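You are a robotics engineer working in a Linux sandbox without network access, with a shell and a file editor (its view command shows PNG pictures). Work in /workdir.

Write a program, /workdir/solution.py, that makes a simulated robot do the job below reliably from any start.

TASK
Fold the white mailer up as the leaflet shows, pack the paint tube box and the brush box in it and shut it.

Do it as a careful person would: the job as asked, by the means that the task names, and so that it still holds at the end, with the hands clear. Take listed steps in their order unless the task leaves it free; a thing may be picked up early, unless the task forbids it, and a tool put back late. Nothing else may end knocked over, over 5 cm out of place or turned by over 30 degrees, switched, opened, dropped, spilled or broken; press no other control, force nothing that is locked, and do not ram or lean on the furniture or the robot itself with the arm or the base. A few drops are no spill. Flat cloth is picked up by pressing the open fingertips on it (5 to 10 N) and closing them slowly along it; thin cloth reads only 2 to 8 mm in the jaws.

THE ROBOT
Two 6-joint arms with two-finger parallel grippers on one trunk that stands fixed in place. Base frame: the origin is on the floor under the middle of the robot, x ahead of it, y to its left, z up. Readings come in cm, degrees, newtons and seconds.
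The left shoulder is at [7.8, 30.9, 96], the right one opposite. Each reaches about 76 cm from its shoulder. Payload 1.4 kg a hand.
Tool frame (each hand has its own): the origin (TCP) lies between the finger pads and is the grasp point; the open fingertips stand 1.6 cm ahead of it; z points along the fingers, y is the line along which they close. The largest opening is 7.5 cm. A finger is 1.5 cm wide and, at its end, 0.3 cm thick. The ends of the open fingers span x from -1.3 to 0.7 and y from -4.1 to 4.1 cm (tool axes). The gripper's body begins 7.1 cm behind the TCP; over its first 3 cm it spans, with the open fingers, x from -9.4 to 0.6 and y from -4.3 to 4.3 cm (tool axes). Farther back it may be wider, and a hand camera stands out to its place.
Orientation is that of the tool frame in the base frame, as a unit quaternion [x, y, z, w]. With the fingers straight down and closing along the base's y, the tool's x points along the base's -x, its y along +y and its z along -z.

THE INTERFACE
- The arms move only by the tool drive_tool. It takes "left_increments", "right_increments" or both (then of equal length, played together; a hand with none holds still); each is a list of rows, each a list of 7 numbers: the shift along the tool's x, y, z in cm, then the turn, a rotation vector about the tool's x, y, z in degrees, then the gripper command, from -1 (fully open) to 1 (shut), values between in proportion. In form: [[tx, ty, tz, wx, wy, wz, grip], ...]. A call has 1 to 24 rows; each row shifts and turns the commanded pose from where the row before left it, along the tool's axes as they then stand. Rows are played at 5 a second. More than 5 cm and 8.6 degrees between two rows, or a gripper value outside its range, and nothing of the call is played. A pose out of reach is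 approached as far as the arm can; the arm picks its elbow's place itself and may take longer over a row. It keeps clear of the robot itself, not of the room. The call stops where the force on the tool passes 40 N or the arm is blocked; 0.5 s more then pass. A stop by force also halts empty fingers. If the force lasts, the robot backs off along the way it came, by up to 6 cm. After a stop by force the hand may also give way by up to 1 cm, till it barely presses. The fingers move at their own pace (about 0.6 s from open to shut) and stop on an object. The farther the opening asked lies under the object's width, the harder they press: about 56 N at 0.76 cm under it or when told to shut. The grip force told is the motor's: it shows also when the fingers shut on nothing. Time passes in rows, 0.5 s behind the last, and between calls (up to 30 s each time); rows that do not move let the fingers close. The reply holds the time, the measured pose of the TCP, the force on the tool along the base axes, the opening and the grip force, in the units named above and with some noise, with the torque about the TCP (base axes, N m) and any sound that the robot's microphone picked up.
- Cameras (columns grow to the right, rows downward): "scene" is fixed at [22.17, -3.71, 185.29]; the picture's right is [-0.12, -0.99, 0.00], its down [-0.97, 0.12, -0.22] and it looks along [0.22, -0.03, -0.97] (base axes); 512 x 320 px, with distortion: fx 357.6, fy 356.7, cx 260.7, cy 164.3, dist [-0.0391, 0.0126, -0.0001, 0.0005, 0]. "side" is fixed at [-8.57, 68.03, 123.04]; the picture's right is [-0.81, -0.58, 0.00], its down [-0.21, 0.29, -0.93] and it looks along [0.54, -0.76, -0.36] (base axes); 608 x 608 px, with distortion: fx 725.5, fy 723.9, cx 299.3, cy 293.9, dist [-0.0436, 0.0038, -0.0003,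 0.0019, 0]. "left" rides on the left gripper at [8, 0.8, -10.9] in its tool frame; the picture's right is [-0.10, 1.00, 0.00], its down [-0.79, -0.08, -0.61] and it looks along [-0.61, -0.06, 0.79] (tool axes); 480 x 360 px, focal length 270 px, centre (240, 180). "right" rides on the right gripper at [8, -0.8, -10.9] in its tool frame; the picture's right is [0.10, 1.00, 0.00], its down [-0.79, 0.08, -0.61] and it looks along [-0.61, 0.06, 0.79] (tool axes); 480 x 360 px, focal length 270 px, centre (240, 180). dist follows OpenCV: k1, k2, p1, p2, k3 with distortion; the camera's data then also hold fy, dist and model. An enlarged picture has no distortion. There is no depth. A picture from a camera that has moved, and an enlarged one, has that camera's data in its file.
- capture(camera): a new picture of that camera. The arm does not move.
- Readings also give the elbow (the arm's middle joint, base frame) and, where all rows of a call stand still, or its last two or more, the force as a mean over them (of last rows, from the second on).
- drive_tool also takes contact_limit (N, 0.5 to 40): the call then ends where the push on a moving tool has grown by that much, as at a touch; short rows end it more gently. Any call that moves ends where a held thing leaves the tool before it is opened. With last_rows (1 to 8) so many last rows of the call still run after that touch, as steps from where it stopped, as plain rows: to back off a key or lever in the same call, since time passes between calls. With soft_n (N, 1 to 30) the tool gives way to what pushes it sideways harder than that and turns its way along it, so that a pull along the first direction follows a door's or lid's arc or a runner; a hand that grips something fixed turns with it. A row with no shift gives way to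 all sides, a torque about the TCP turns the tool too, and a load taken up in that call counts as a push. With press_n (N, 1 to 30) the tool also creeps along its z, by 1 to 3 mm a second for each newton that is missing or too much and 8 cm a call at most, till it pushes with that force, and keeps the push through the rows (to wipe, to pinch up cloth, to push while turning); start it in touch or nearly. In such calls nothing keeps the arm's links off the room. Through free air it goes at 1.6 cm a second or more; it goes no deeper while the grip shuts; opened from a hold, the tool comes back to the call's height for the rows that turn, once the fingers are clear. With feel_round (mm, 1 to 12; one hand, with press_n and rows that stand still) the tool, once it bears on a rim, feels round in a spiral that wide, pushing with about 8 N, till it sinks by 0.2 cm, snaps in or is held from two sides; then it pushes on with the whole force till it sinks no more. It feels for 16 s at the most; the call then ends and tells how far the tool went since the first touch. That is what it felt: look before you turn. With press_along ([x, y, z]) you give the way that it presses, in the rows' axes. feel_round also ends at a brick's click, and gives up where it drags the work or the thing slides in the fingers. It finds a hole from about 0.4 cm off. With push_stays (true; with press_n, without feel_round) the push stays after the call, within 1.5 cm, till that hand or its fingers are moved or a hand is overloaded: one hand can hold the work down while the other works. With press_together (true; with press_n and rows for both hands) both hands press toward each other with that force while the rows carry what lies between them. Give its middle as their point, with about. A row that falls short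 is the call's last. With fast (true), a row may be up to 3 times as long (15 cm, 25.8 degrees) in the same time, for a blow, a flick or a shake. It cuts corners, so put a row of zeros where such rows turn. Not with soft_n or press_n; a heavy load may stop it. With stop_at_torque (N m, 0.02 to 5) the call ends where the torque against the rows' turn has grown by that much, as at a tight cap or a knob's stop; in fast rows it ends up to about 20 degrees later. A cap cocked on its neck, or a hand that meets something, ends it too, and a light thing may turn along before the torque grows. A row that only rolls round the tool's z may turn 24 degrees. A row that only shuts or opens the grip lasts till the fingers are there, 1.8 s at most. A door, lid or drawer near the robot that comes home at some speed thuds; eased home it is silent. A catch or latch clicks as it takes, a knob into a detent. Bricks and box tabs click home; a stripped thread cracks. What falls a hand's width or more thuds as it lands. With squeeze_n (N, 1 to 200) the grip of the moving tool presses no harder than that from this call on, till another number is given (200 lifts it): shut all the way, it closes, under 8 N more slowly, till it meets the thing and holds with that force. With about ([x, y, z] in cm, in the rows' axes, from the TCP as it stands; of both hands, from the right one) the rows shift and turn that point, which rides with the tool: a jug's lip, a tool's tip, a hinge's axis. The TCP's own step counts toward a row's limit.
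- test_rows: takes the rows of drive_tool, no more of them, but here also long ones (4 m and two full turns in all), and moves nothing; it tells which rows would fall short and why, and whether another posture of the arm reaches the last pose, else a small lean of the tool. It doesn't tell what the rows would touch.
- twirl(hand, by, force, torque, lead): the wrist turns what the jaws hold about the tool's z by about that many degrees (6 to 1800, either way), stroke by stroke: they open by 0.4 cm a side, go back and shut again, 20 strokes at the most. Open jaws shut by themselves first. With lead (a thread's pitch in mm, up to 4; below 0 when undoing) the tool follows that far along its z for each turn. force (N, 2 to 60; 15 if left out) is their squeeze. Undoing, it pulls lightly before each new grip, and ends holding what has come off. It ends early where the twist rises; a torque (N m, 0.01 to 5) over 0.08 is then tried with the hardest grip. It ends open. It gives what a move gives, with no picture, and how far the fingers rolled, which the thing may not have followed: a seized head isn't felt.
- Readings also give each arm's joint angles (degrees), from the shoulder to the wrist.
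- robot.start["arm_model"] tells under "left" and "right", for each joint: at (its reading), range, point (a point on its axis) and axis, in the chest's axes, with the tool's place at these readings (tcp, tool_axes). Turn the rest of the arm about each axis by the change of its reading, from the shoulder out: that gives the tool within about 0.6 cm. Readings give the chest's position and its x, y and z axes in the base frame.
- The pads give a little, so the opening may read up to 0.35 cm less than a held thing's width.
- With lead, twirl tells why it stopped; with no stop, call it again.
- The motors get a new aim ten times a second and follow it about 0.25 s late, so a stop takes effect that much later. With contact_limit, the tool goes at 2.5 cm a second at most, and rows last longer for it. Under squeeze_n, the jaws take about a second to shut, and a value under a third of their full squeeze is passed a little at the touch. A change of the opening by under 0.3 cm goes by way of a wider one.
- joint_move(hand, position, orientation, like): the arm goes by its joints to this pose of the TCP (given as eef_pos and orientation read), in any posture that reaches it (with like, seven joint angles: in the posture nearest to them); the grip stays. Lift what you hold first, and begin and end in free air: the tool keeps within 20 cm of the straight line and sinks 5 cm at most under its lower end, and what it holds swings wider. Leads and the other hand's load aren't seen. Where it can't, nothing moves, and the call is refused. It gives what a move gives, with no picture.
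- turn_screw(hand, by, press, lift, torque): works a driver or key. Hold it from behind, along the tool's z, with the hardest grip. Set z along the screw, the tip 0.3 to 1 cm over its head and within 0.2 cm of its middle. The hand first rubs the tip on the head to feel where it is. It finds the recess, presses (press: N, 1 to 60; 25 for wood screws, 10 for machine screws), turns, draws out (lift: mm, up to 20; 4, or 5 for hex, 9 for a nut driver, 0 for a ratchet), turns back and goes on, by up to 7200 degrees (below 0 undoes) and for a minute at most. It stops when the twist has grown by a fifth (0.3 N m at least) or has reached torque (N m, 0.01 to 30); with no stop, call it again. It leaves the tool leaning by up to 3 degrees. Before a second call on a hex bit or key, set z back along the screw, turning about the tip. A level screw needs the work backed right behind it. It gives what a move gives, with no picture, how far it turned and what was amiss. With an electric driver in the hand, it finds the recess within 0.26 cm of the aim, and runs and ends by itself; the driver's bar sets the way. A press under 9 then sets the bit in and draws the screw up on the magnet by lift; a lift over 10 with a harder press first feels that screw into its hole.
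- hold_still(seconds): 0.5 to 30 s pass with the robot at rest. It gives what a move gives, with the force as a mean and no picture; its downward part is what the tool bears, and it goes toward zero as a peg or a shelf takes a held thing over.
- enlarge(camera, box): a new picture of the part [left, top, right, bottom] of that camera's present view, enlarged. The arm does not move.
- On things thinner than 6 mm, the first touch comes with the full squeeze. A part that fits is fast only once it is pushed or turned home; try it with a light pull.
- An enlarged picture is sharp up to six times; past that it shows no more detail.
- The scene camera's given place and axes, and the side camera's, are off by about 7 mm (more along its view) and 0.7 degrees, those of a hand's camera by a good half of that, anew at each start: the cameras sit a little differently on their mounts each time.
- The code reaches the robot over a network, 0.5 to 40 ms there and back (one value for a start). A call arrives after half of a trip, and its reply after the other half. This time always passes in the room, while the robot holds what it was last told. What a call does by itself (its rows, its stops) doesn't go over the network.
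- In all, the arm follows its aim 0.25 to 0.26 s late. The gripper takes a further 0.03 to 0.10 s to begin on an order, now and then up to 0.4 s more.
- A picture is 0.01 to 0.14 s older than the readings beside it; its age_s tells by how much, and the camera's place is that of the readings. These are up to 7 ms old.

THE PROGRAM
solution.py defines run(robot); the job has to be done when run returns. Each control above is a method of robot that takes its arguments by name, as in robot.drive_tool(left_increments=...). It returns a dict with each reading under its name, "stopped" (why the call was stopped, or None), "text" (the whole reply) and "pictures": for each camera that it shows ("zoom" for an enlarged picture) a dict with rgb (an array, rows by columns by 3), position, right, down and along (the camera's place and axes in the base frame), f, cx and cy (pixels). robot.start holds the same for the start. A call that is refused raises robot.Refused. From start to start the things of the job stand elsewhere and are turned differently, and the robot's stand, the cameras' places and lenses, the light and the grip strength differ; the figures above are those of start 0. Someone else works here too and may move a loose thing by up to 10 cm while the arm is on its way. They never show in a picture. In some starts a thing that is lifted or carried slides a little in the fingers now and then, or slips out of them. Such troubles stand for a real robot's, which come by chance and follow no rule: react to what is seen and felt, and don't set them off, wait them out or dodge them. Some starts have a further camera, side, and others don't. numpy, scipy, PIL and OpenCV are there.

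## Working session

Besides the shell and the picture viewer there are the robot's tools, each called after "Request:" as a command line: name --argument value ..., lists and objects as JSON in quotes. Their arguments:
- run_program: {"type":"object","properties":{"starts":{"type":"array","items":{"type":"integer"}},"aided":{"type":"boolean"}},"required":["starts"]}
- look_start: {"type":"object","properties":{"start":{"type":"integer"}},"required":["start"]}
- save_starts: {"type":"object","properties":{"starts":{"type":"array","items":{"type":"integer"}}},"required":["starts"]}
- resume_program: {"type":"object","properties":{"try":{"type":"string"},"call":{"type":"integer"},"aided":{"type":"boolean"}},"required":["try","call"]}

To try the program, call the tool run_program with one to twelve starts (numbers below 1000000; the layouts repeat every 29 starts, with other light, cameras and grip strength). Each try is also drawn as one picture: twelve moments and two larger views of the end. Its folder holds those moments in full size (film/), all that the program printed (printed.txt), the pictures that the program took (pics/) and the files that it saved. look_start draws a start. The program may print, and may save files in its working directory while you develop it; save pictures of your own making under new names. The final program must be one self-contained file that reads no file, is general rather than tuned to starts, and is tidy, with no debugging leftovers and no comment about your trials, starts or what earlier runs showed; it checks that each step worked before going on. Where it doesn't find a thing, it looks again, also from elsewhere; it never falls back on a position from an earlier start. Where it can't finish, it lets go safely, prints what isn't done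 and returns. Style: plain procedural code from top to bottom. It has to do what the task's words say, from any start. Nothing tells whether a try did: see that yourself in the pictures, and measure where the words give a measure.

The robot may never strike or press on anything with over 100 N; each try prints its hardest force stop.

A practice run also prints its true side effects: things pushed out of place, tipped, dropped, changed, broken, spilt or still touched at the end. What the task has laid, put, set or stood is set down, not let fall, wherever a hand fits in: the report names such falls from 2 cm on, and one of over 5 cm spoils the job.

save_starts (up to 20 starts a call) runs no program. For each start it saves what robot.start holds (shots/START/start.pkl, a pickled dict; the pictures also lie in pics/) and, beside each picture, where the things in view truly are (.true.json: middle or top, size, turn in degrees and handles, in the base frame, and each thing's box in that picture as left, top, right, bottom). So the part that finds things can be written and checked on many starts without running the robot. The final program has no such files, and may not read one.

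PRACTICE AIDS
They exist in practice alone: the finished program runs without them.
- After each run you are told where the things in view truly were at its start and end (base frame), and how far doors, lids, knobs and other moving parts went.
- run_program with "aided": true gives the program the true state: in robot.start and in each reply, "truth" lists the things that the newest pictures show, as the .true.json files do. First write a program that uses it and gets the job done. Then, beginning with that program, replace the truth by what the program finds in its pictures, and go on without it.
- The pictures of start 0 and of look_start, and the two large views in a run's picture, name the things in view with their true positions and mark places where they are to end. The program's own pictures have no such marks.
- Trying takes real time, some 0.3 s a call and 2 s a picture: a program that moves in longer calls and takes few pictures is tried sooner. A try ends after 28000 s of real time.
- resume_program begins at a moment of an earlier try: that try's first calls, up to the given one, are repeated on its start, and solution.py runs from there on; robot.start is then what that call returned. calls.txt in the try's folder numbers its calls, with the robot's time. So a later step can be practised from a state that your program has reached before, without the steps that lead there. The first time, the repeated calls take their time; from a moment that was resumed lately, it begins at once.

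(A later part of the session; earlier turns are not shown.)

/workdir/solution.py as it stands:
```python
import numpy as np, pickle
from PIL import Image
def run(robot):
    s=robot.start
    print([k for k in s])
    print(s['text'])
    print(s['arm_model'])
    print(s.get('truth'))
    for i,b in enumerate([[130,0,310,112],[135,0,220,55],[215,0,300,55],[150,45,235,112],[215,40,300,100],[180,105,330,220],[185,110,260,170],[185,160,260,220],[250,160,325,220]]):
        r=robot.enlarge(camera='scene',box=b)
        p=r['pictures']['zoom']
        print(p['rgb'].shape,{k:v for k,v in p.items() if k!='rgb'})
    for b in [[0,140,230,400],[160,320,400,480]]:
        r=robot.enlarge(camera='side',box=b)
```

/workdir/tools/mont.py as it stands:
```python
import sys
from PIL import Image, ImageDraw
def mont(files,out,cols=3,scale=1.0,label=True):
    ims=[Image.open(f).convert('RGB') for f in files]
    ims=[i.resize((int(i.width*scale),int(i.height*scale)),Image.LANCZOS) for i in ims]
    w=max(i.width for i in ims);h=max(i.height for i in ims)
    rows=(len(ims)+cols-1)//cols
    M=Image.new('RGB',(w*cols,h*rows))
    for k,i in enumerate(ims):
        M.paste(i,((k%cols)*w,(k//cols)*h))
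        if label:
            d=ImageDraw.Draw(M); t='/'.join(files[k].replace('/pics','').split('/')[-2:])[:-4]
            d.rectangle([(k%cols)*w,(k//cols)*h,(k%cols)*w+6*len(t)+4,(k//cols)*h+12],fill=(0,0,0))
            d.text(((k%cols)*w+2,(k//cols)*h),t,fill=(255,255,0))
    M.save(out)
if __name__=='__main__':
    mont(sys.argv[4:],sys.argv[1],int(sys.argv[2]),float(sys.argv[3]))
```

View /workdir/v/a.png

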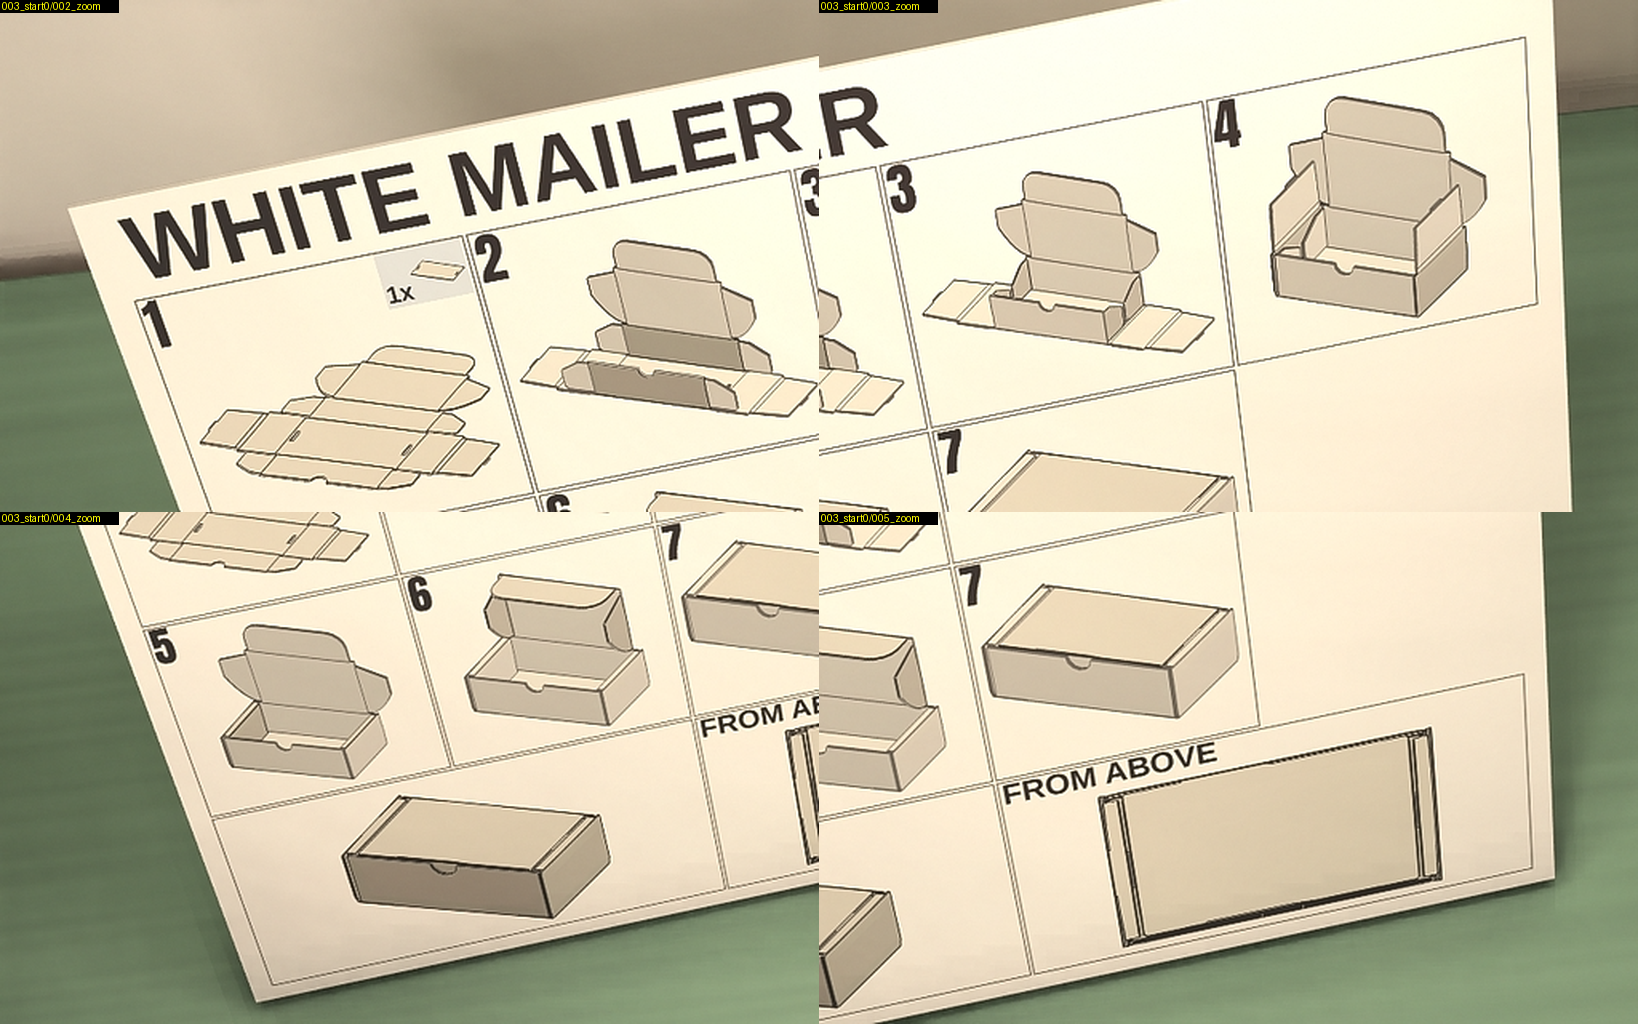

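View /workdir/v/b.png

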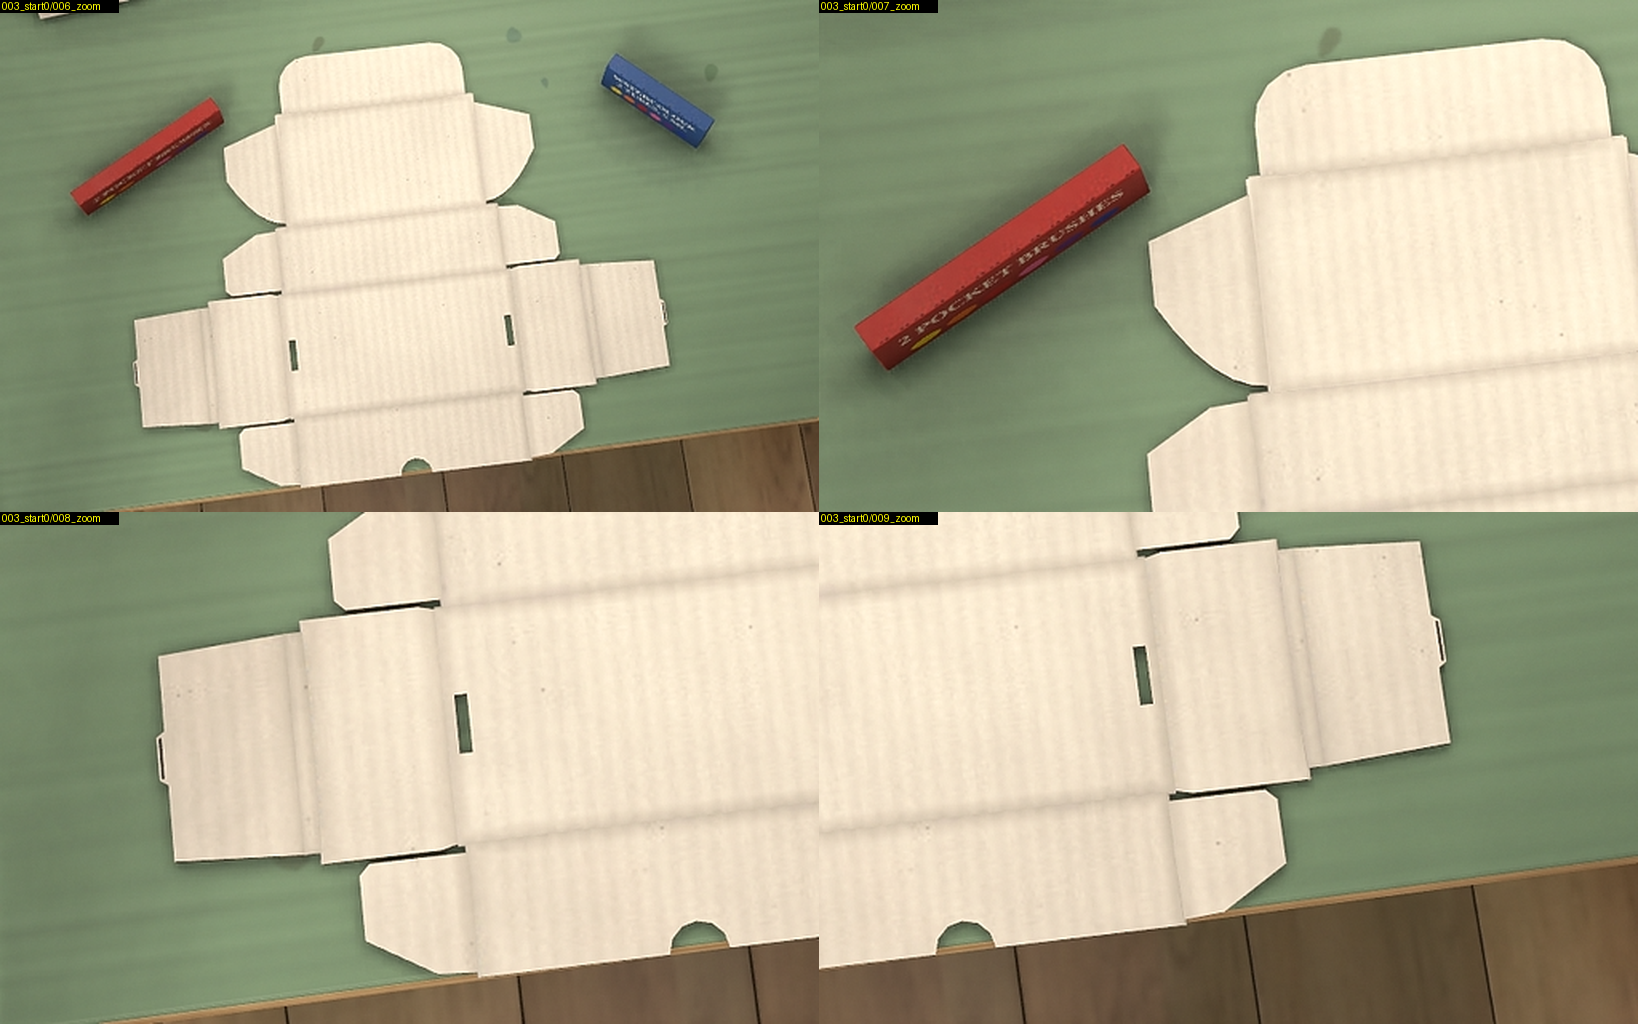

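View /workdir/v/c.png

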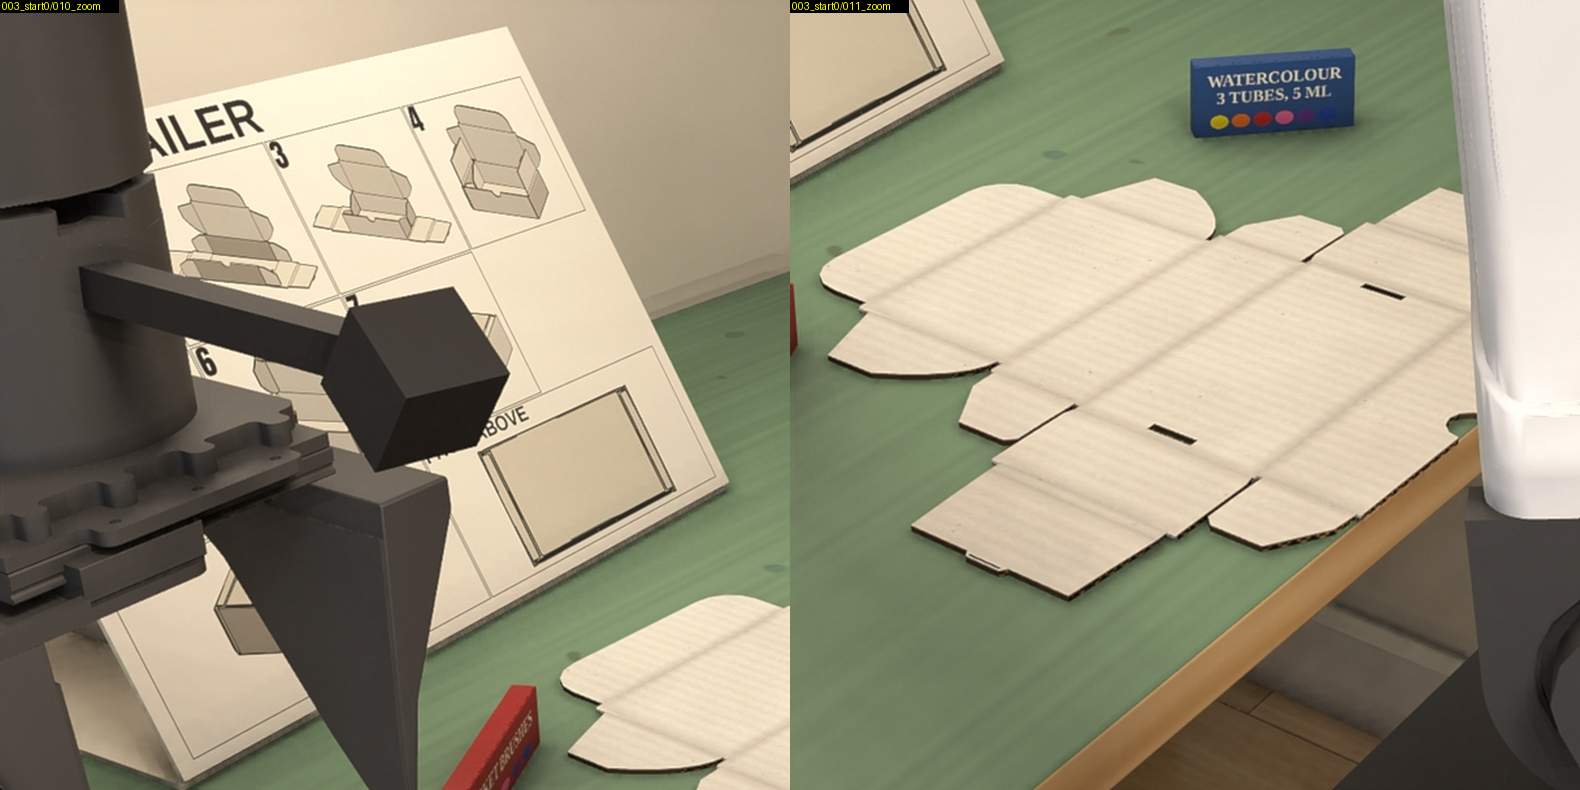

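```bash
cd /workdir; python3 tools/mont.py v/a.png 4 0.95 $(for i in $(seq 0 19); do echo shots/$i/pics/000_scene.png; done); python3 - <<'E'
import json,pickle
for i in range(20):
    t=json.load(open(f'shots/{i}/pics/000_scene.true.json'))['things']
    s=pickle.load(open(f'shots/{i}/start.pkl','rb'))
    print(i,list(s['pictures']),s['chest position'],s['left_eef_pos'],s['right_eef_pos'],s['pictures']['scene']['position'])
    for x in t:
        if 'size' in x: print('    ',x['name'],x.get('centre',x.get('top')),x['size'],x['yaw'],x.get('tilt'))
E
```

```text
0 ['scene', 'right', 'left', 'side'] [0.0, -0.01, 96.0] [28.03, 43.67, 98.24] [29.92, -55.51, 95.42] [ 22.17  -3.71 185.29]
     white mailer [41.1, -4.9, 74.1] [16.6, 8.8, 0.3] -91.0 0
     paint tube box [55.9, -25.3, 76.0] [8.5, 4.0, 1.2] -133.0 90
     white mailer inside [41.5, -4.9, 74.3] [12.2, 6.1] -91.0 None
     brush box [56.6, 11.4, 75.5] [12.0, 3.0, 1.2] -61.0 90
1 ['scene', 'right', 'left', 'side'] [0.0, 0.01, 96.0] [30.79, 54.23, 95.26] [27.44, -44.59, 95.18] [  9.02  16.88 180.55]
     white mailer [46.3, 4.8, 74.1] [16.6, 8.8, 0.3] -89.0 0
     paint tube box [60.0, -15.5, 76.0] [8.5, 4.0, 1.2] -118.0 90
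     white mailer inside [46.7, 4.8, 74.3] [12.2, 6.1] -89.0 None
     brush box [59.7, 21.8, 75.5] [12.0, 3.0, 1.2] -52.0 90
2 ['scene', 'right', 'left', 'side'] [-0.01, 0.01, 95.99] [32.47, 22.35, 99.28] [29.1, -41.97, 97.18] [ 56.16   5.83 180.23]
     white mailer [48.6, 7.9, 74.1] [16.6, 8.8, 0.3] -111.0 0
     paint tube box [59.6, -8.8, 76.0] [8.5, 4.0, 1.2] -159.0 90
     white mailer inside [48.9, 7.8, 74.3] [12.2, 6.1] -111.0 None
     brush box [48.8, 35.7, 75.5] [12.0, 3.0, 1.2] -42.0 90
3 ['scene', 'right', 'left', 'side'] [0.01, -0.0, 96.0] [29.25, 56.36, 95.28] [28.42, -43.07, 94.94] [ 18.54  14.09 184.64]
     white mailer [46.5, 9.5, 74.1] [16.6, 8.8, 0.3] -102.0 0
     paint tube box [61.1, -14.5, 76.0] [8.5, 4.0, 1.2] -175.0 90
     white mailer inside [46.9, 9.4, 74.3] [12.2, 6.1] -102.0 None
     brush box [62.3, 25.2, 75.5] [12.0, 3.0, 1.2] -14.0 90
4 ['scene', 'right', 'left', 'side'] [0.0, 0.0, 96.01] [32.01, 23.22, 102.34] [37.11, -45.38, 95.14] [ 40.36 -22.4  183.34]
     white mailer [32.0, 8.4, 74.1] [16.6, 8.8, 0.3] -80.0 0
     paint tube box [50.8, -8.7, 76.0] [8.5, 4.0, 1.2] -134.0 90
     white mailer inside [32.4, 8.5, 74.3] [12.2, 6.1] -80.0 None
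     brush box [40.5, 28.4, 75.5] [12.0, 3.0, 1.2] -17.0 90
5 ['scene', 'right', 'left', 'side'] [-0.0, 0.02, 95.99] [23.18, 49.99, 100.54] [36.14, -47.0, 95.08] [  8.5   19.22 181.15]
     white mailer [37.4, 7.3, 74.1] [16.6, 8.8, 0.3] -88.0 0
     paint tube box [51.8, -10.6, 76.0] [8.5, 4.0, 1.2] -152.0 90
     white mailer inside [37.8, 7.3, 74.3] [12.2, 6.1] -88.0 None
     brush box [51.3, 28.3, 75.5] [12.0, 3.0, 1.2] -32.0 90
6 ['scene', 'right', 'left', 'side'] [-0.01, -0.02, 96.0] [33.23, 51.49, 95.28] [35.57, -17.07, 95.24] [ 19.9   20.08 173.22]
     white mailer [45.8, -4.6, 74.1] [16.6, 8.8, 0.3] -67.0 0
     paint tube box [63.4, -13.4, 76.0] [8.5, 4.0, 1.2] -169.0 90
     white mailer inside [46.1, -4.4, 74.3] [12.2, 6.1] -67.0 None
     brush box [42.8, 20.2, 75.5] [12.0, 3.0, 1.2] -27.0 90
7 ['scene', 'right', 'left', 'side'] [0.01, 0.0, 96.0] [33.32, 20.98, 97.59] [28.62, -42.96, 100.97] [ 11.76  -6.15 175.04]
     white mailer [28.4, 5.0, 74.1] [16.6, 8.8, 0.3] -108.0 0
     paint tube box [43.0, -14.7, 76.0] [8.5, 4.0, 1.2] -134.0 90
     white mailer inside [28.8, 4.9, 74.3] [12.2, 6.1] -108.0 None
     brush box [42.1, 26.5, 75.5] [12.0, 3.0, 1.2] -48.0 90
8 ['scene', 'right', 'left', 'side'] [0.0, -0.01, 95.99] [36.14, 15.72, 95.23] [31.68, -53.28, 95.28] [ 25.79 -28.37 177.02]
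     white mailer [31.9, -2.1, 74.1] [16.6, 8.8, 0.3] -110.0 0
     paint tube box [48.9, -19.6, 76.0] [8.5, 4.0, 1.2] -148.0 90
     white mailer inside [32.2, -2.2, 74.3] [12.2, 6.1] -110.0 None
     brush box [49.1, 18.2, 75.5] [12.0, 3.0, 1.2] -14.0 90
9 ['scene', 'right', 'left', 'side'] [0.0, -0.01, 96.0] [25.51, 47.08, 98.45] [27.28, -45.62, 95.07] [ 26.22 -15.42 183.52]
     white mailer [42.7, 1.8, 74.1] [16.6, 8.8, 0.3] -82.0 0
     paint tube box [52.6, -16.9, 76.0] [8.5, 4.0, 1.2] -124.0 90
     white mailer inside [43.1, 1.9, 74.3] [12.2, 6.1] -82.0 None
     brush box [59.4, 22.3, 75.5] [12.0, 3.0, 1.2] -30.0 90
10 ['scene', 'right', 'left', 'side'] [-0.02, -0.02, 96.02] [27.51, 45.1, 95.18] [25.14, -47.25, 101.86] [ -4.1   -4.74 212.7 ]
     white mailer [37.7, -2.8, 74.1] [16.6, 8.8, 0.3] -89.0 0
     paint tube box [50.1, -22.7, 76.0] [8.5, 4.0, 1.2] -153.0 90
     white mailer inside [38.1, -2.8, 74.3] [12.2, 6.1] -89.0 None
     brush box [56.2, 17.6, 75.5] [12.0, 3.0, 1.2] -46.0 90
     measuring jug [67.0, 65.0, 98.2] [17.3, 12.0, 14.5] 100.0 0
11 ['scene', 'right', 'left', 'side'] [0.0, 0.01, 96.02] [21.83, 50.88, 98.47] [29.6, -40.89, 94.94] [ 16.13  15.25 181.7 ]
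     white mailer [40.1, 12.0, 74.1] [16.6, 8.8, 0.3] -112.0 0
     paint tube box [55.3, -7.1, 76.0] [8.5, 4.0, 1.2] -143.0 90
     white mailer inside [40.5, 11.9, 74.3] [12.2, 6.1] -112.0 None
     brush box [61.0, 30.0, 75.5] [12.0, 3.0, 1.2] -63.0 90
12 ['scene', 'right', 'left', 'side'] [0.01, 0.01, 96.0] [20.55, 51.76, 102.5] [30.09, -39.43, 97.07] [ 17.05  25.09 181.96]
     white mailer [36.7, 13.3, 74.1] [16.6, 8.8, 0.3] -117.0 0
     paint tube box [50.5, -6.3, 76.0] [8.5, 4.0, 1.2] -148.0 90
     white mailer inside [37.0, 13.1, 74.3] [12.2, 6.1] -117.0 None
     brush box [52.7, 33.7, 75.5] [12.0, 3.0, 1.2] -52.0 90
13 ['scene', 'right', 'left', 'side'] [-0.0, -0.01, 96.02] [27.56, 44.76, 95.06] [31.14, -54.37, 95.31] [ 32.32  -8.49 186.6 ]
     white mailer [43.4, -4.2, 74.1] [16.6, 8.8, 0.3] -83.0 0
     paint tube box [49.8, -25.2, 76.0] [8.5, 4.0, 1.2] -166.0 90
     white mailer inside [43.8, -4.1, 74.3] [12.2, 6.1] -83.0 None
     brush box [56.5, 20.3, 75.5] [12.0, 3.0, 1.2] -8.0 90
     measuring jug [67.0, 65.0, 98.2] [17.3, 12.0, 14.5] 100.0 0
14 ['scene', 'right', 'left', 'side'] [-0.01, 0.0, 96.0] [37.72, 24.48, 95.24] [29.22, -42.02, 98.93] [  7.49 -27.4  172.66]
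     white mailer [29.6, 8.1, 74.1] [16.6, 8.8, 0.3] -100.0 0
     paint tube box [43.0, -16.4, 76.0] [8.5, 4.0, 1.2] 178.0 90
     white mailer inside [30.0, 8.0, 74.3] [12.2, 6.1] -100.0 None
     brush box [43.7, 27.4, 75.5] [12.0, 3.0, 1.2] -17.0 90
     mailer leaflet [66.0, 9.4, 87.3] [42.0, 19.3, 26.5] -99.0 0
15 ['scene', 'right', 'left', 'side'] [-0.02, -0.01, 95.99] [30.74, 54.72, 95.33] [31.01, -12.18, 95.21] [ 23.89 -23.6  203.47]
     white mailer [49.0, 3.8, 74.1] [16.6, 8.8, 0.3] -89.0 0
     paint tube box [65.3, -13.3, 76.0] [8.5, 4.0, 1.2] -121.0 90
     white mailer inside [49.4, 3.8, 74.3] [12.2, 6.1] -89.0 None
     brush box [56.9, 25.9, 75.5] [12.0, 3.0, 1.2] -45.0 90
16 ['scene', 'right', 'left', 'side'] [-0.01, 0.02, 96.01] [30.88, 24.38, 97.76] [29.63, -41.03, 94.98] [ 32.14  -9.65 179.84]
     white mailer [46.7, 13.9, 74.1] [16.6, 8.8, 0.3] -108.0 0
     paint tube box [63.0, -9.7, 76.0] [8.5, 4.0, 1.2] -144.0 90
     white mailer inside [47.1, 13.8, 74.3] [12.2, 6.1] -108.0 None
     brush box [63.8, 34.2, 75.5] [12.0, 3.0, 1.2] 6.0 90
17 ['scene', 'right', 'left', 'side'] [-0.0, -0.01, 96.0] [30.88, 24.57, 99.95] [36.66, -46.19, 95.05] [ 49.1   -8.37 181.09]
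     white mailer [38.4, 11.6, 74.1] [16.6, 8.8, 0.3] -89.0 0
     paint tube box [47.6, -16.1, 76.0] [8.5, 4.0, 1.2] -150.0 90
     white mailer inside [38.8, 11.6, 74.3] [12.2, 6.1] -89.0 None
     brush box [54.3, 28.0, 75.5] [12.0, 3.0, 1.2] -45.0 90
18 ['scene', 'right', 'left', 'side'] [0.01, 0.0, 96.02] [29.24, 26.72, 102.29] [30.14, -39.6, 97.39] [  2.02 -10.16 177.74]
     white mailer [33.4, 14.0, 74.1] [16.6, 8.8, 0.3] -117.0 0
     paint tube box [56.4, -4.9, 76.0] [8.5, 4.0, 1.2] -140.0 90
     white mailer inside [33.8, 13.8, 74.3] [12.2, 6.1] -117.0 None
     brush box [54.0, 27.9, 75.5] [12.0, 3.0, 1.2] -34.0 90
19 ['scene', 'right', 'left', 'side'] [0.0, 0.02, 95.98] [32.76, 52.63, 95.29] [26.25, -46.11, 95.06] [ 24.3  -13.81 184.93]
     white mailer [42.1, -0.9, 74.1] [16.6, 8.8, 0.3] -69.0 0
     paint tube box [58.7, -20.3, 76.0] [8.5, 4.0, 1.2] -126.0 90
     white mailer inside [42.5, -0.8, 74.3] [12.2, 6.1] -69.0 None
     brush box [64.0, 23.7, 75.5] [12.0, 3.0, 1.2] -65.0 90
     measuring jug [72.0, 70.0, 98.2] [17.3, 12.0, 14.5] 100.0 0
```

View /workdir/v/a.png

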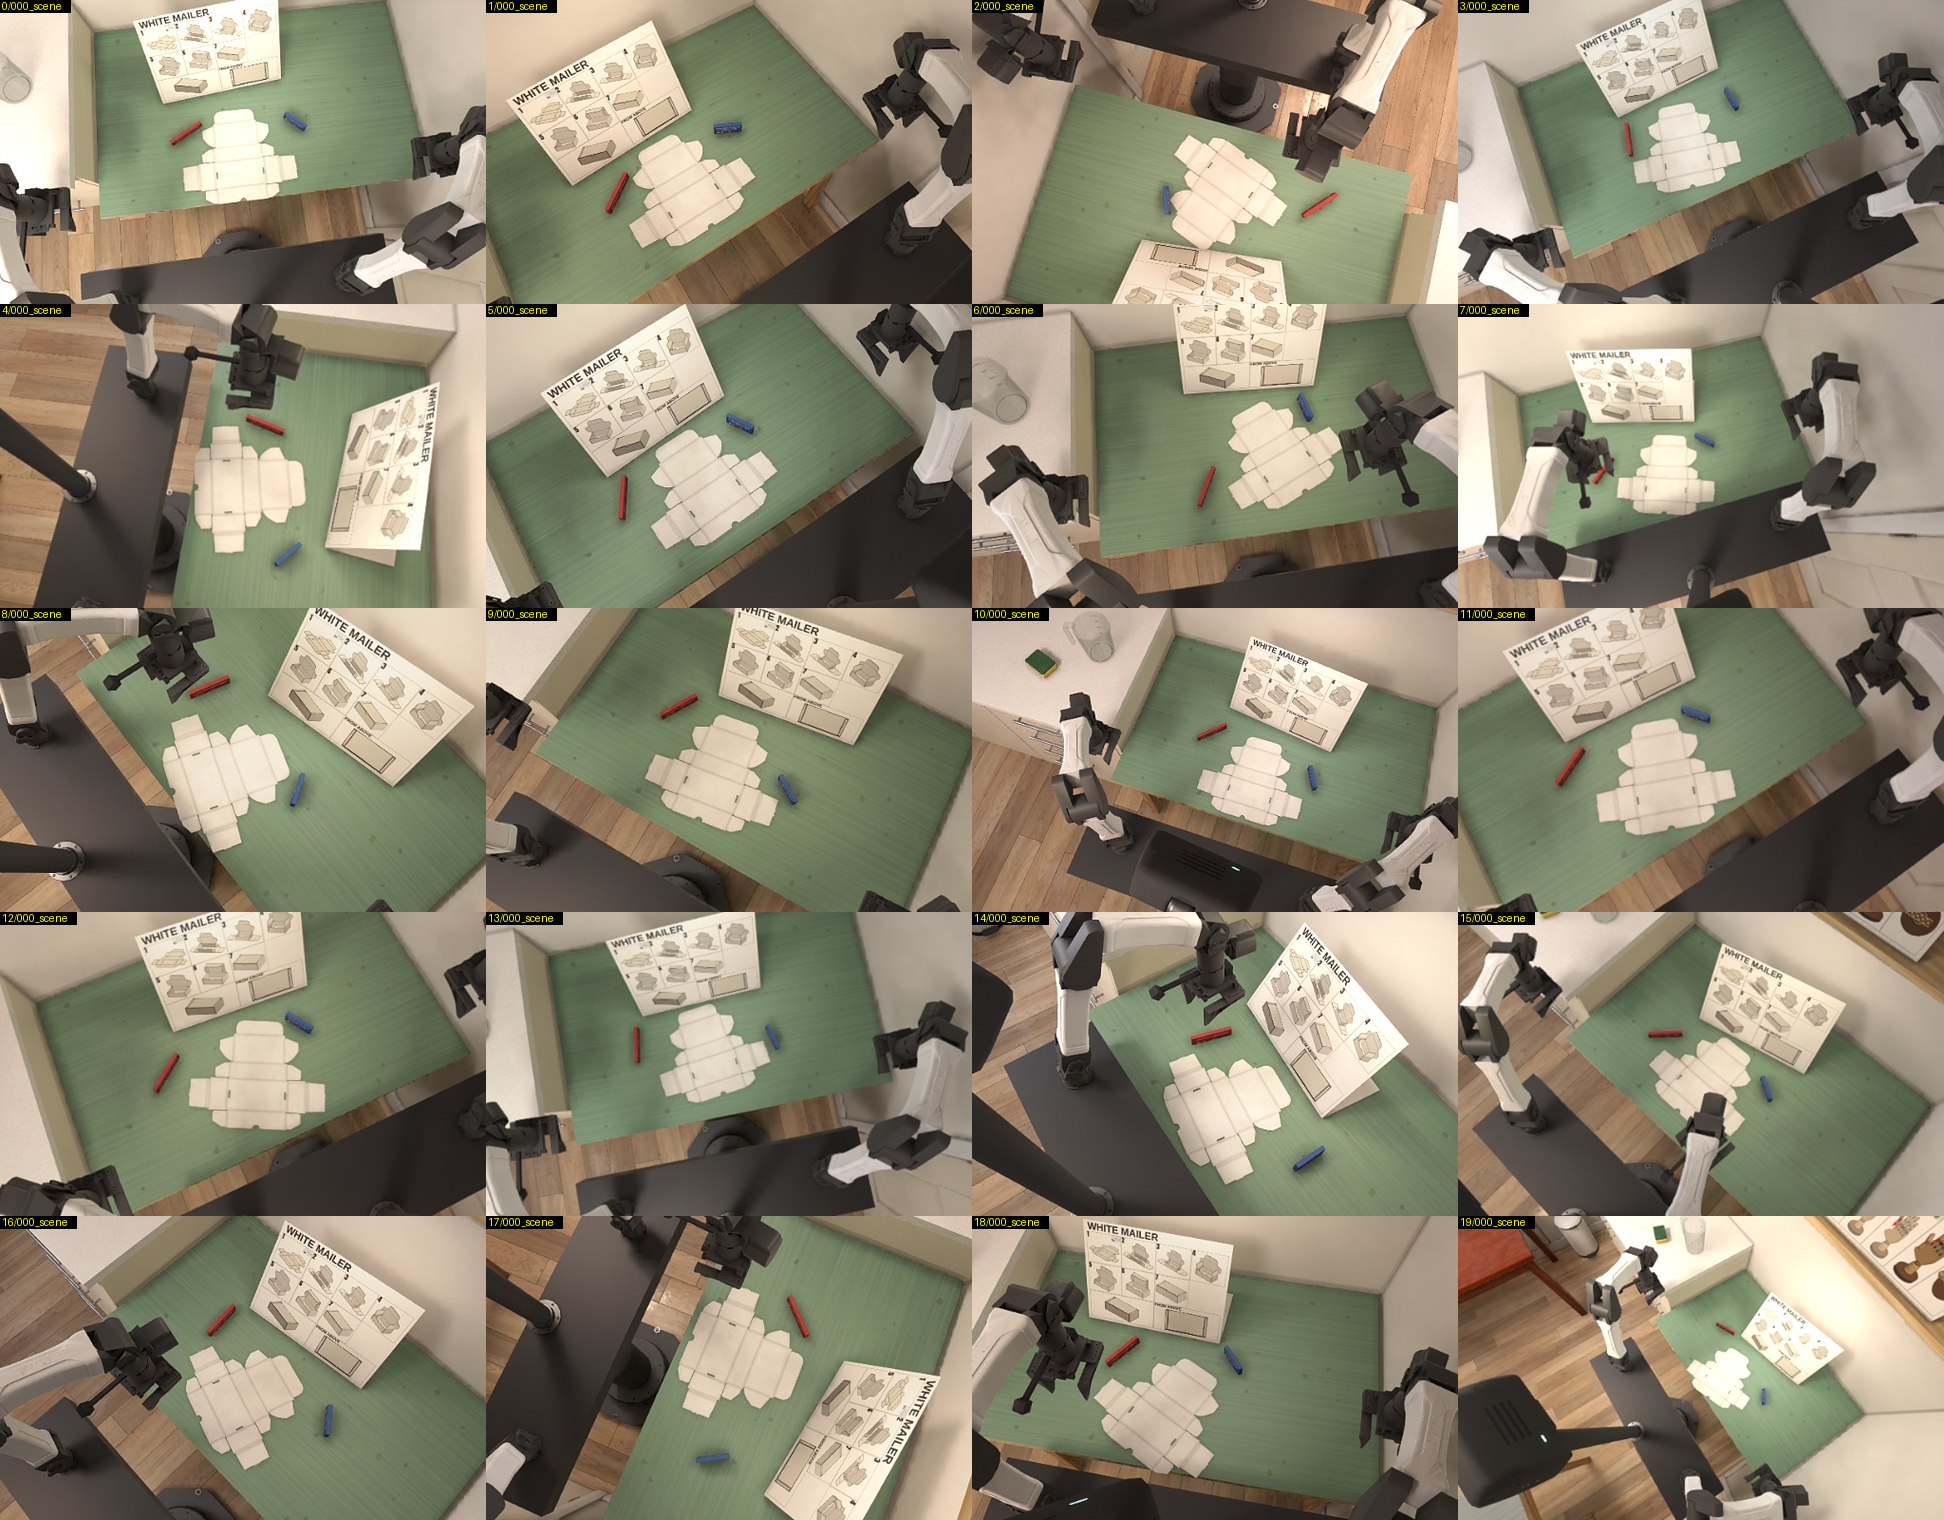

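```bash
cd /workdir; pip list 2>/dev/null; cat > tools/ortho.py <<'E'
import numpy as np, json, cv2
def load(path):
    c=json.load(open(path[:-4]+'.json'))
    for k in ('position','right','down','along'): c[k]=np.array(c[k],float)
    c['rgb']=cv2.imread(path)[:,:,::-1].copy()
    return c
def proj(c,P):
    d=np.asarray(P,float)-c['position']
    z=d@c['along']; x=d@c['right']/z; y=d@c['down']/z
    if c.get('dist') is not None:
        k1,k2,p1,p2,k3=c['dist']; r=x*x+y*y; g=1+k1*r+k2*r*r+k3*r**3
        x,y=x*g+2*p1*x*y+p2*(r+2*x*x), y*g+p1*(r+2*y*y)+2*p2*x*y
    return np.stack([c['f']*x+c['cx'],c.get('fy',c['f'])*y+c['cy']],-1)
def ortho(c,o,yaw,z,ur,vr,s):
    u=np.arange(ur[1],ur[0],-1/s); v=np.arange(vr[1],vr[0],-1/s)
    V,U=np.meshgrid(v,u); a=np.radians(yaw)
    P=np.stack([o[0]+U*np.cos(a)-V*np.sin(a),o[1]+U*np.sin(a)+V*np.cos(a),np.full_like(U,z)],-1)
    q=proj(c,P).astype(np.float32)
    return cv2.remap(c['rgb'],q[...,0]-.5,q[...,1]-.5,cv2.INTER_CUBIC)
E
python3 - <<'E'
import sys; sys.path.insert(0,'tools')
from ortho import *
s=40
out=None
for n in ['006','007','008','009']:
    c=load(f'runs/003_start0/pics/{n}_zoom.png')
    im=ortho(c,[41.1,-4.9],-0.7,74.3,(-12,26),(-22,22),s)
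    if out is None: out=im
    else:
        m=cv2.erode((im.sum(2)>0).astype(np.uint8),np.ones((9,9)))>0; out[m]=im[m]
for u in range(-12,26,2):
    cv2.line(out,(0,int((26-u)*s)),(15,int((26-u)*s)),(0,0,0),1); cv2.putText(out,str(u),(16,int((26-u)*s)+4),0,.45,(0,0,0))
for v in range(-22,22,2):
    cv2.line(out,(int((22-v)*s),0),(int((22-v)*s),15),(0,0,0),1); cv2.putText(out,str(v),(int((22-v)*s)-8,30),0,.45,(0,0,0))
cv2.imwrite('v/a.png',out[:,:,::-1])
E
```

```text
(no output)
```

View /workdir/v/a.png

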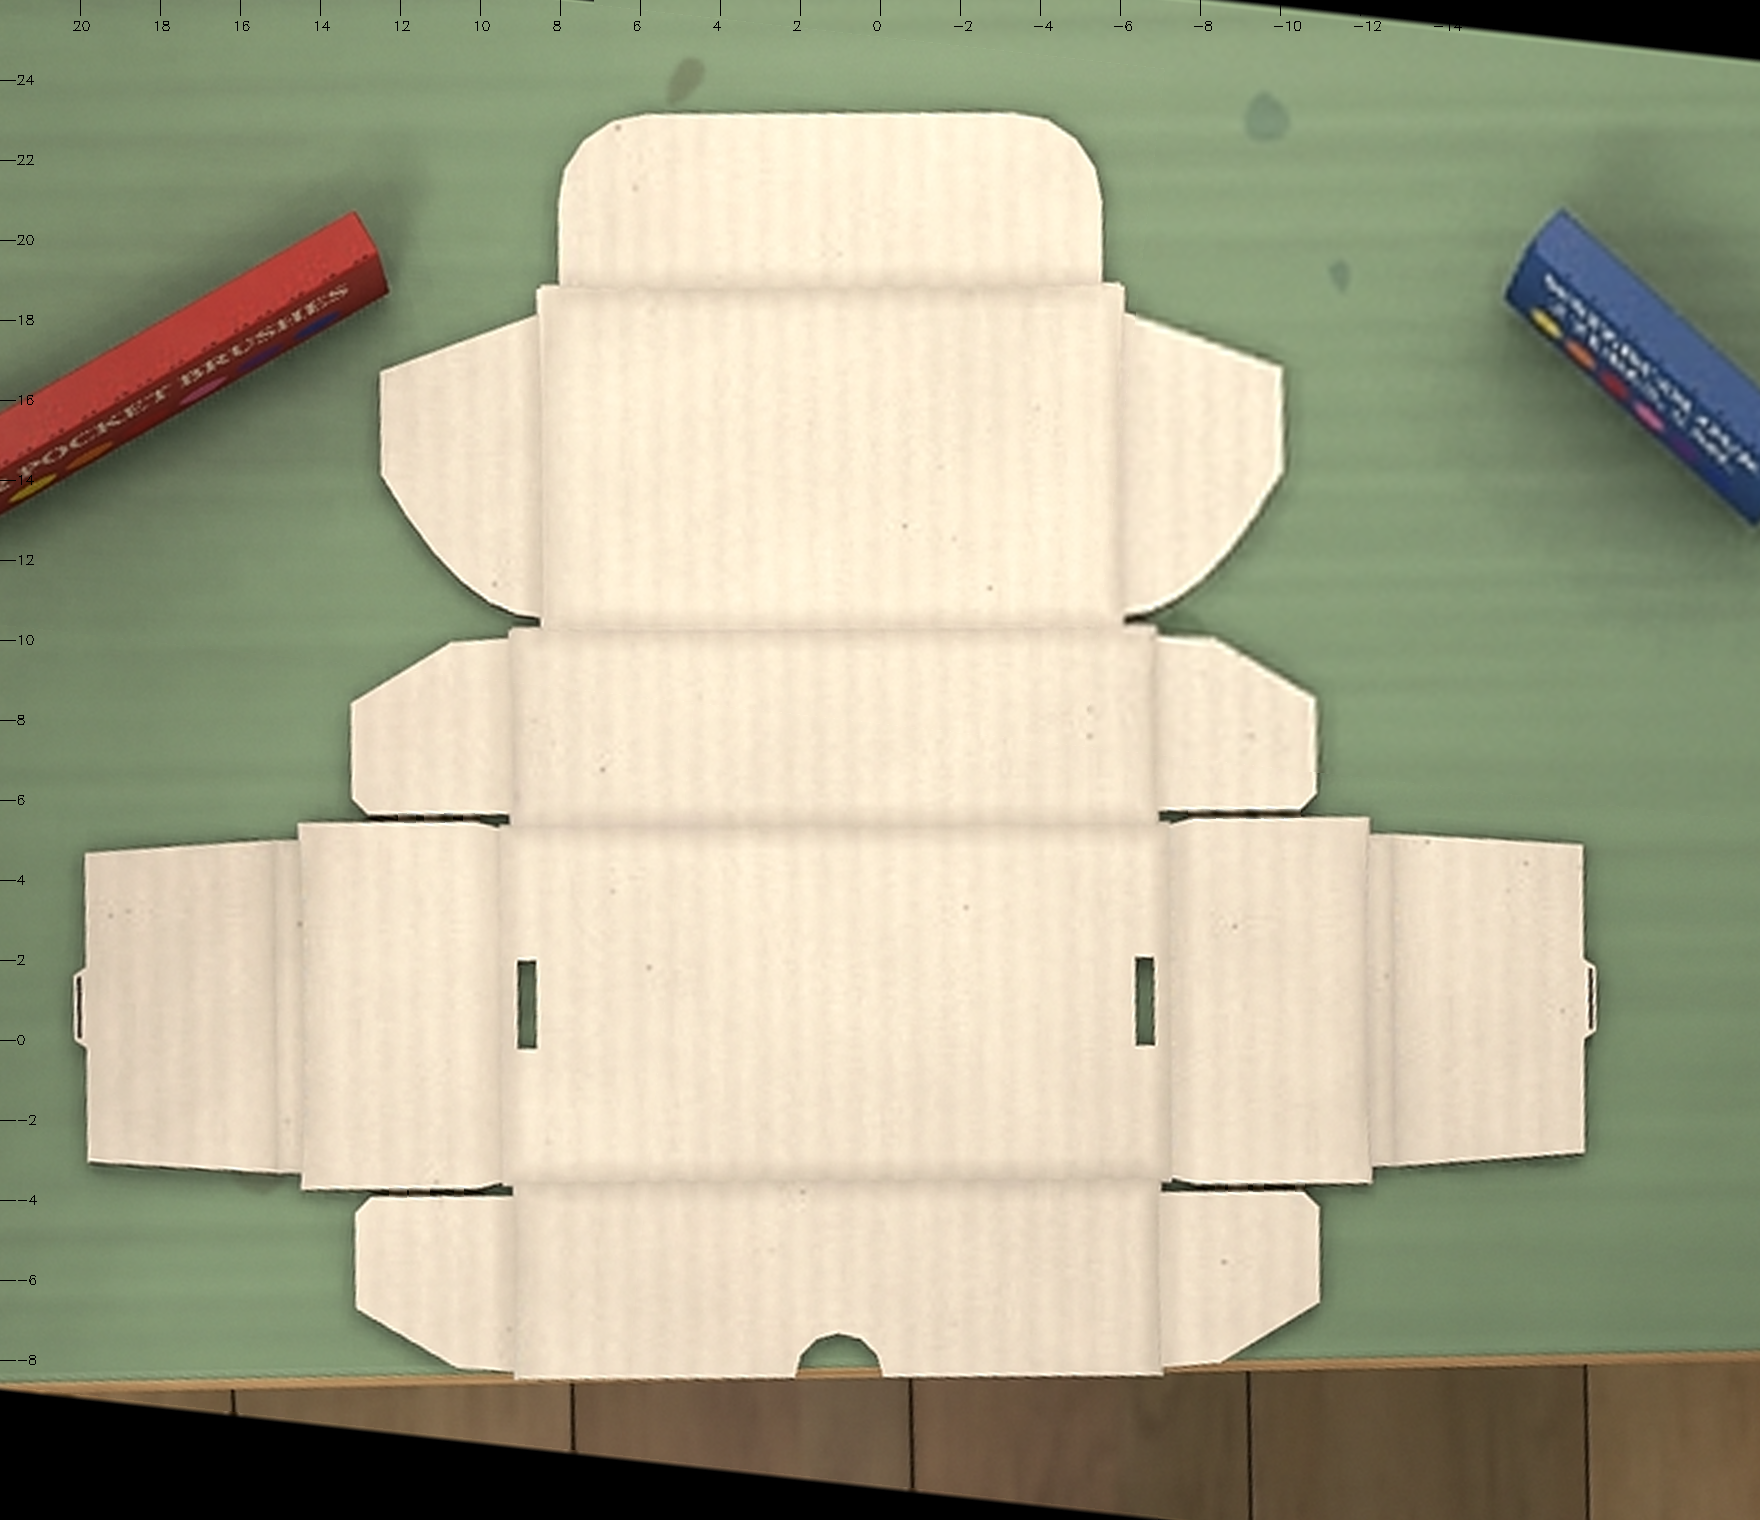

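```bash
cd /workdir; mkdir -p src; cat > src/lib0.py <<'E'
import time, pickle
import numpy as np, cv2
from scipy.spatial.transform import Rotation as Rot
np.set_printoptions(precision=2,suppress=True,linewidth=200)
S={}
HANDS=('left','right')
def unit(v):
    v=np.asarray(v,float); return v/np.linalg.norm(v)
def rot(v): return Rot.from_rotvec(np.asarray(v,float),degrees=True).as_matrix()
def rvec(R): return Rot.from_matrix(R).as_rotvec(degrees=True)
def frame(z,x=None,y=None):
    z=unit(z)
    if y is None: y=np.cross(z,x)
    x=unit(np.cross(y,z)); return np.stack([x,np.cross(z,x),z],1)
def begin(robot):
    S['robot']=robot; S['last']=robot.start; S['n']=0
    for h in HANDS:
        S[h]=list(read(h))+[-1.0 if robot.start[h+'_finger_gap']>7 else 1.0]
def read(h):
    r=S['last']; return np.array(r[h+'_eef_pos'],float),Rot.from_quat(r[h+'_orientation']).as_matrix()
def rows_to(p,R,p2,R2,n,g):
    dR=rvec(R.T@R2)/n; out=[]
    for i in range(n):
        out.append([*map(float,R.T@(p2-p)/n),*map(float,dR),float(g)]); R=R@rot(dR)
    return out
def go(left=None,right=None,step=3.0,turn=8.0,n=None,hold=0,**kw):
    T={h:t for h,t in (('left',left),('right',right)) if t is not None}
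    N=n or 1
    for h,t in T.items():
        p,R,g=S[h]; t=T[h]=[p if t[0] is None else np.array(t[0],float),R if t[1] is None else t[1],g if len(t)<3 or t[2] is None else t[2]]
        N=max(N,int(np.ceil(np.linalg.norm(t[0]-p)/step)),int(np.ceil(np.linalg.norm(rvec(R.T@t[1]))/turn)))
    rows={h:rows_to(S[h][0],S[h][1],t[0],t[1],N,t[2])+[[0.]*6+[float(t[2])]]*hold for h,t in T.items()}
    for i in range(0,N+hold,24):
        r=S['last']=S['robot'].drive_tool(**{h+'_increments':rows[h][i:i+24] for h in T},**kw); S['n']+=1
        if r['stopped']:
            print('STOP',r['stopped'])
            for h,t in T.items(): S[h]=list(read(h))+[t[2]]
            return r
    for h,t in T.items(): S[h]=t
    return r
def show(tag,hs=HANDS):
    r=S['last']
    for h in hs:
        p,R=read(h)
        print(S['n'],tag,h,'t',r['clock'],'p',p,'err',p-S[h][0],rvec(R@S[h][1].T),'F',r[h+'_wrist_force'],'gap',r[h+'_finger_gap'],'q',r[h+'_joint angles'])
def cap(c):
    S['n']+=1; return S['robot'].capture(camera=c)['pictures'][c]
def proj(c,P):
    d=np.asarray(P,float)-c['position']
    z=d@c['along']; x=d@c['right']/z; y=d@c['down']/z
    if c.get('dist') is not None:
        k1,k2,p1,p2,k3=c['dist']; r=x*x+y*y; g=1+k1*r+k2*r*r+k3*r**3
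        x,y=x*g+2*p1*x*y+p2*(r+2*x*x), y*g+p1*(r+2*y*y)+2*p2*x*y
    return np.stack([c['f']*x+c['cx'],c.get('fy',c['f'])*y+c['cy']],-1)
def zoom(cam,P,rad):
    c=S.setdefault('cam_'+cam,None) or cap(cam); S['cam_'+cam]=c
    q=proj(c,P); w=rad*c['f']/((np.array(P)-c['position'])@c['along']); H,W=c['rgb'].shape[:2]
    wx=w*W/H
    b=[int(max(0,q[0]-wx)),int(max(0,q[1]-w)),int(min(W,q[0]+wx)),int(min(H,q[1]+w))]
    S['n']+=1
    return S['robot'].enlarge(camera=cam,box=b)['pictures']['zoom']
DOWN=frame([0,0,-1],x=[-1,0,0])
E
cat > src/e1.py <<'E'
def run(robot):
    begin(robot)
    t=time.time()
    r=go(right=([42,-5,90],DOWN,-1)); show('a'); print(r['text'],list(r['pictures']),time.time()-t)
    for i in range(3):
        r=go(right=(None,None)); show('still',['right'])
    for i in range(4):
        r=go(right=(S['right'][0]+[0.3,0,0],None)); show('small',['right'])
    for i in range(4):
        r=go(right=(S['right'][0]+[0,0,-0.3],None)); show('small',['right'])
    print(time.time()-t)
    cap('right'); cap('side')
    print(time.time()-t)
    go(right=([55,10,92],rot([0,0,35])@DOWN,-1)); show('b',['right'])
    zoom('side',[57,10,100],14)
    go(right=([55,10,92],rot([0,0,-35])@DOWN,-1)); show('b',['right'])
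    zoom('side',[57,10,100],14)
    go(right=(None,None,1),hold=3); show('b',['right'])
    zoom('side',[57,10,100],14); cap('right')
    go(right=([45,-5,92],frame([0,1,0],x=[-1,0,0]),-1)); show('b',['right'])
    zoom('scene',[45,-15,92],14)
    go(right=([45,-5,92],frame([0,1,0],x=[0,0,-1]),-1)); show('b',['right'])
    zoom('scene',[45,-15,92],14)
    go(right=([45,-5,92],frame([0,1,0],x=[-1,0,0]),-1)); show('b',['right'])
    go(right=([45,-5,92],frame([0,1,0],x=[0,0,1]),-1)); show('b',['right'])
    zoom('scene',[45,-15,92],14)
    print(time.time()-t)
E
cat src/lib0.py src/e1.py > solution.py
```

```text
(no output)
```

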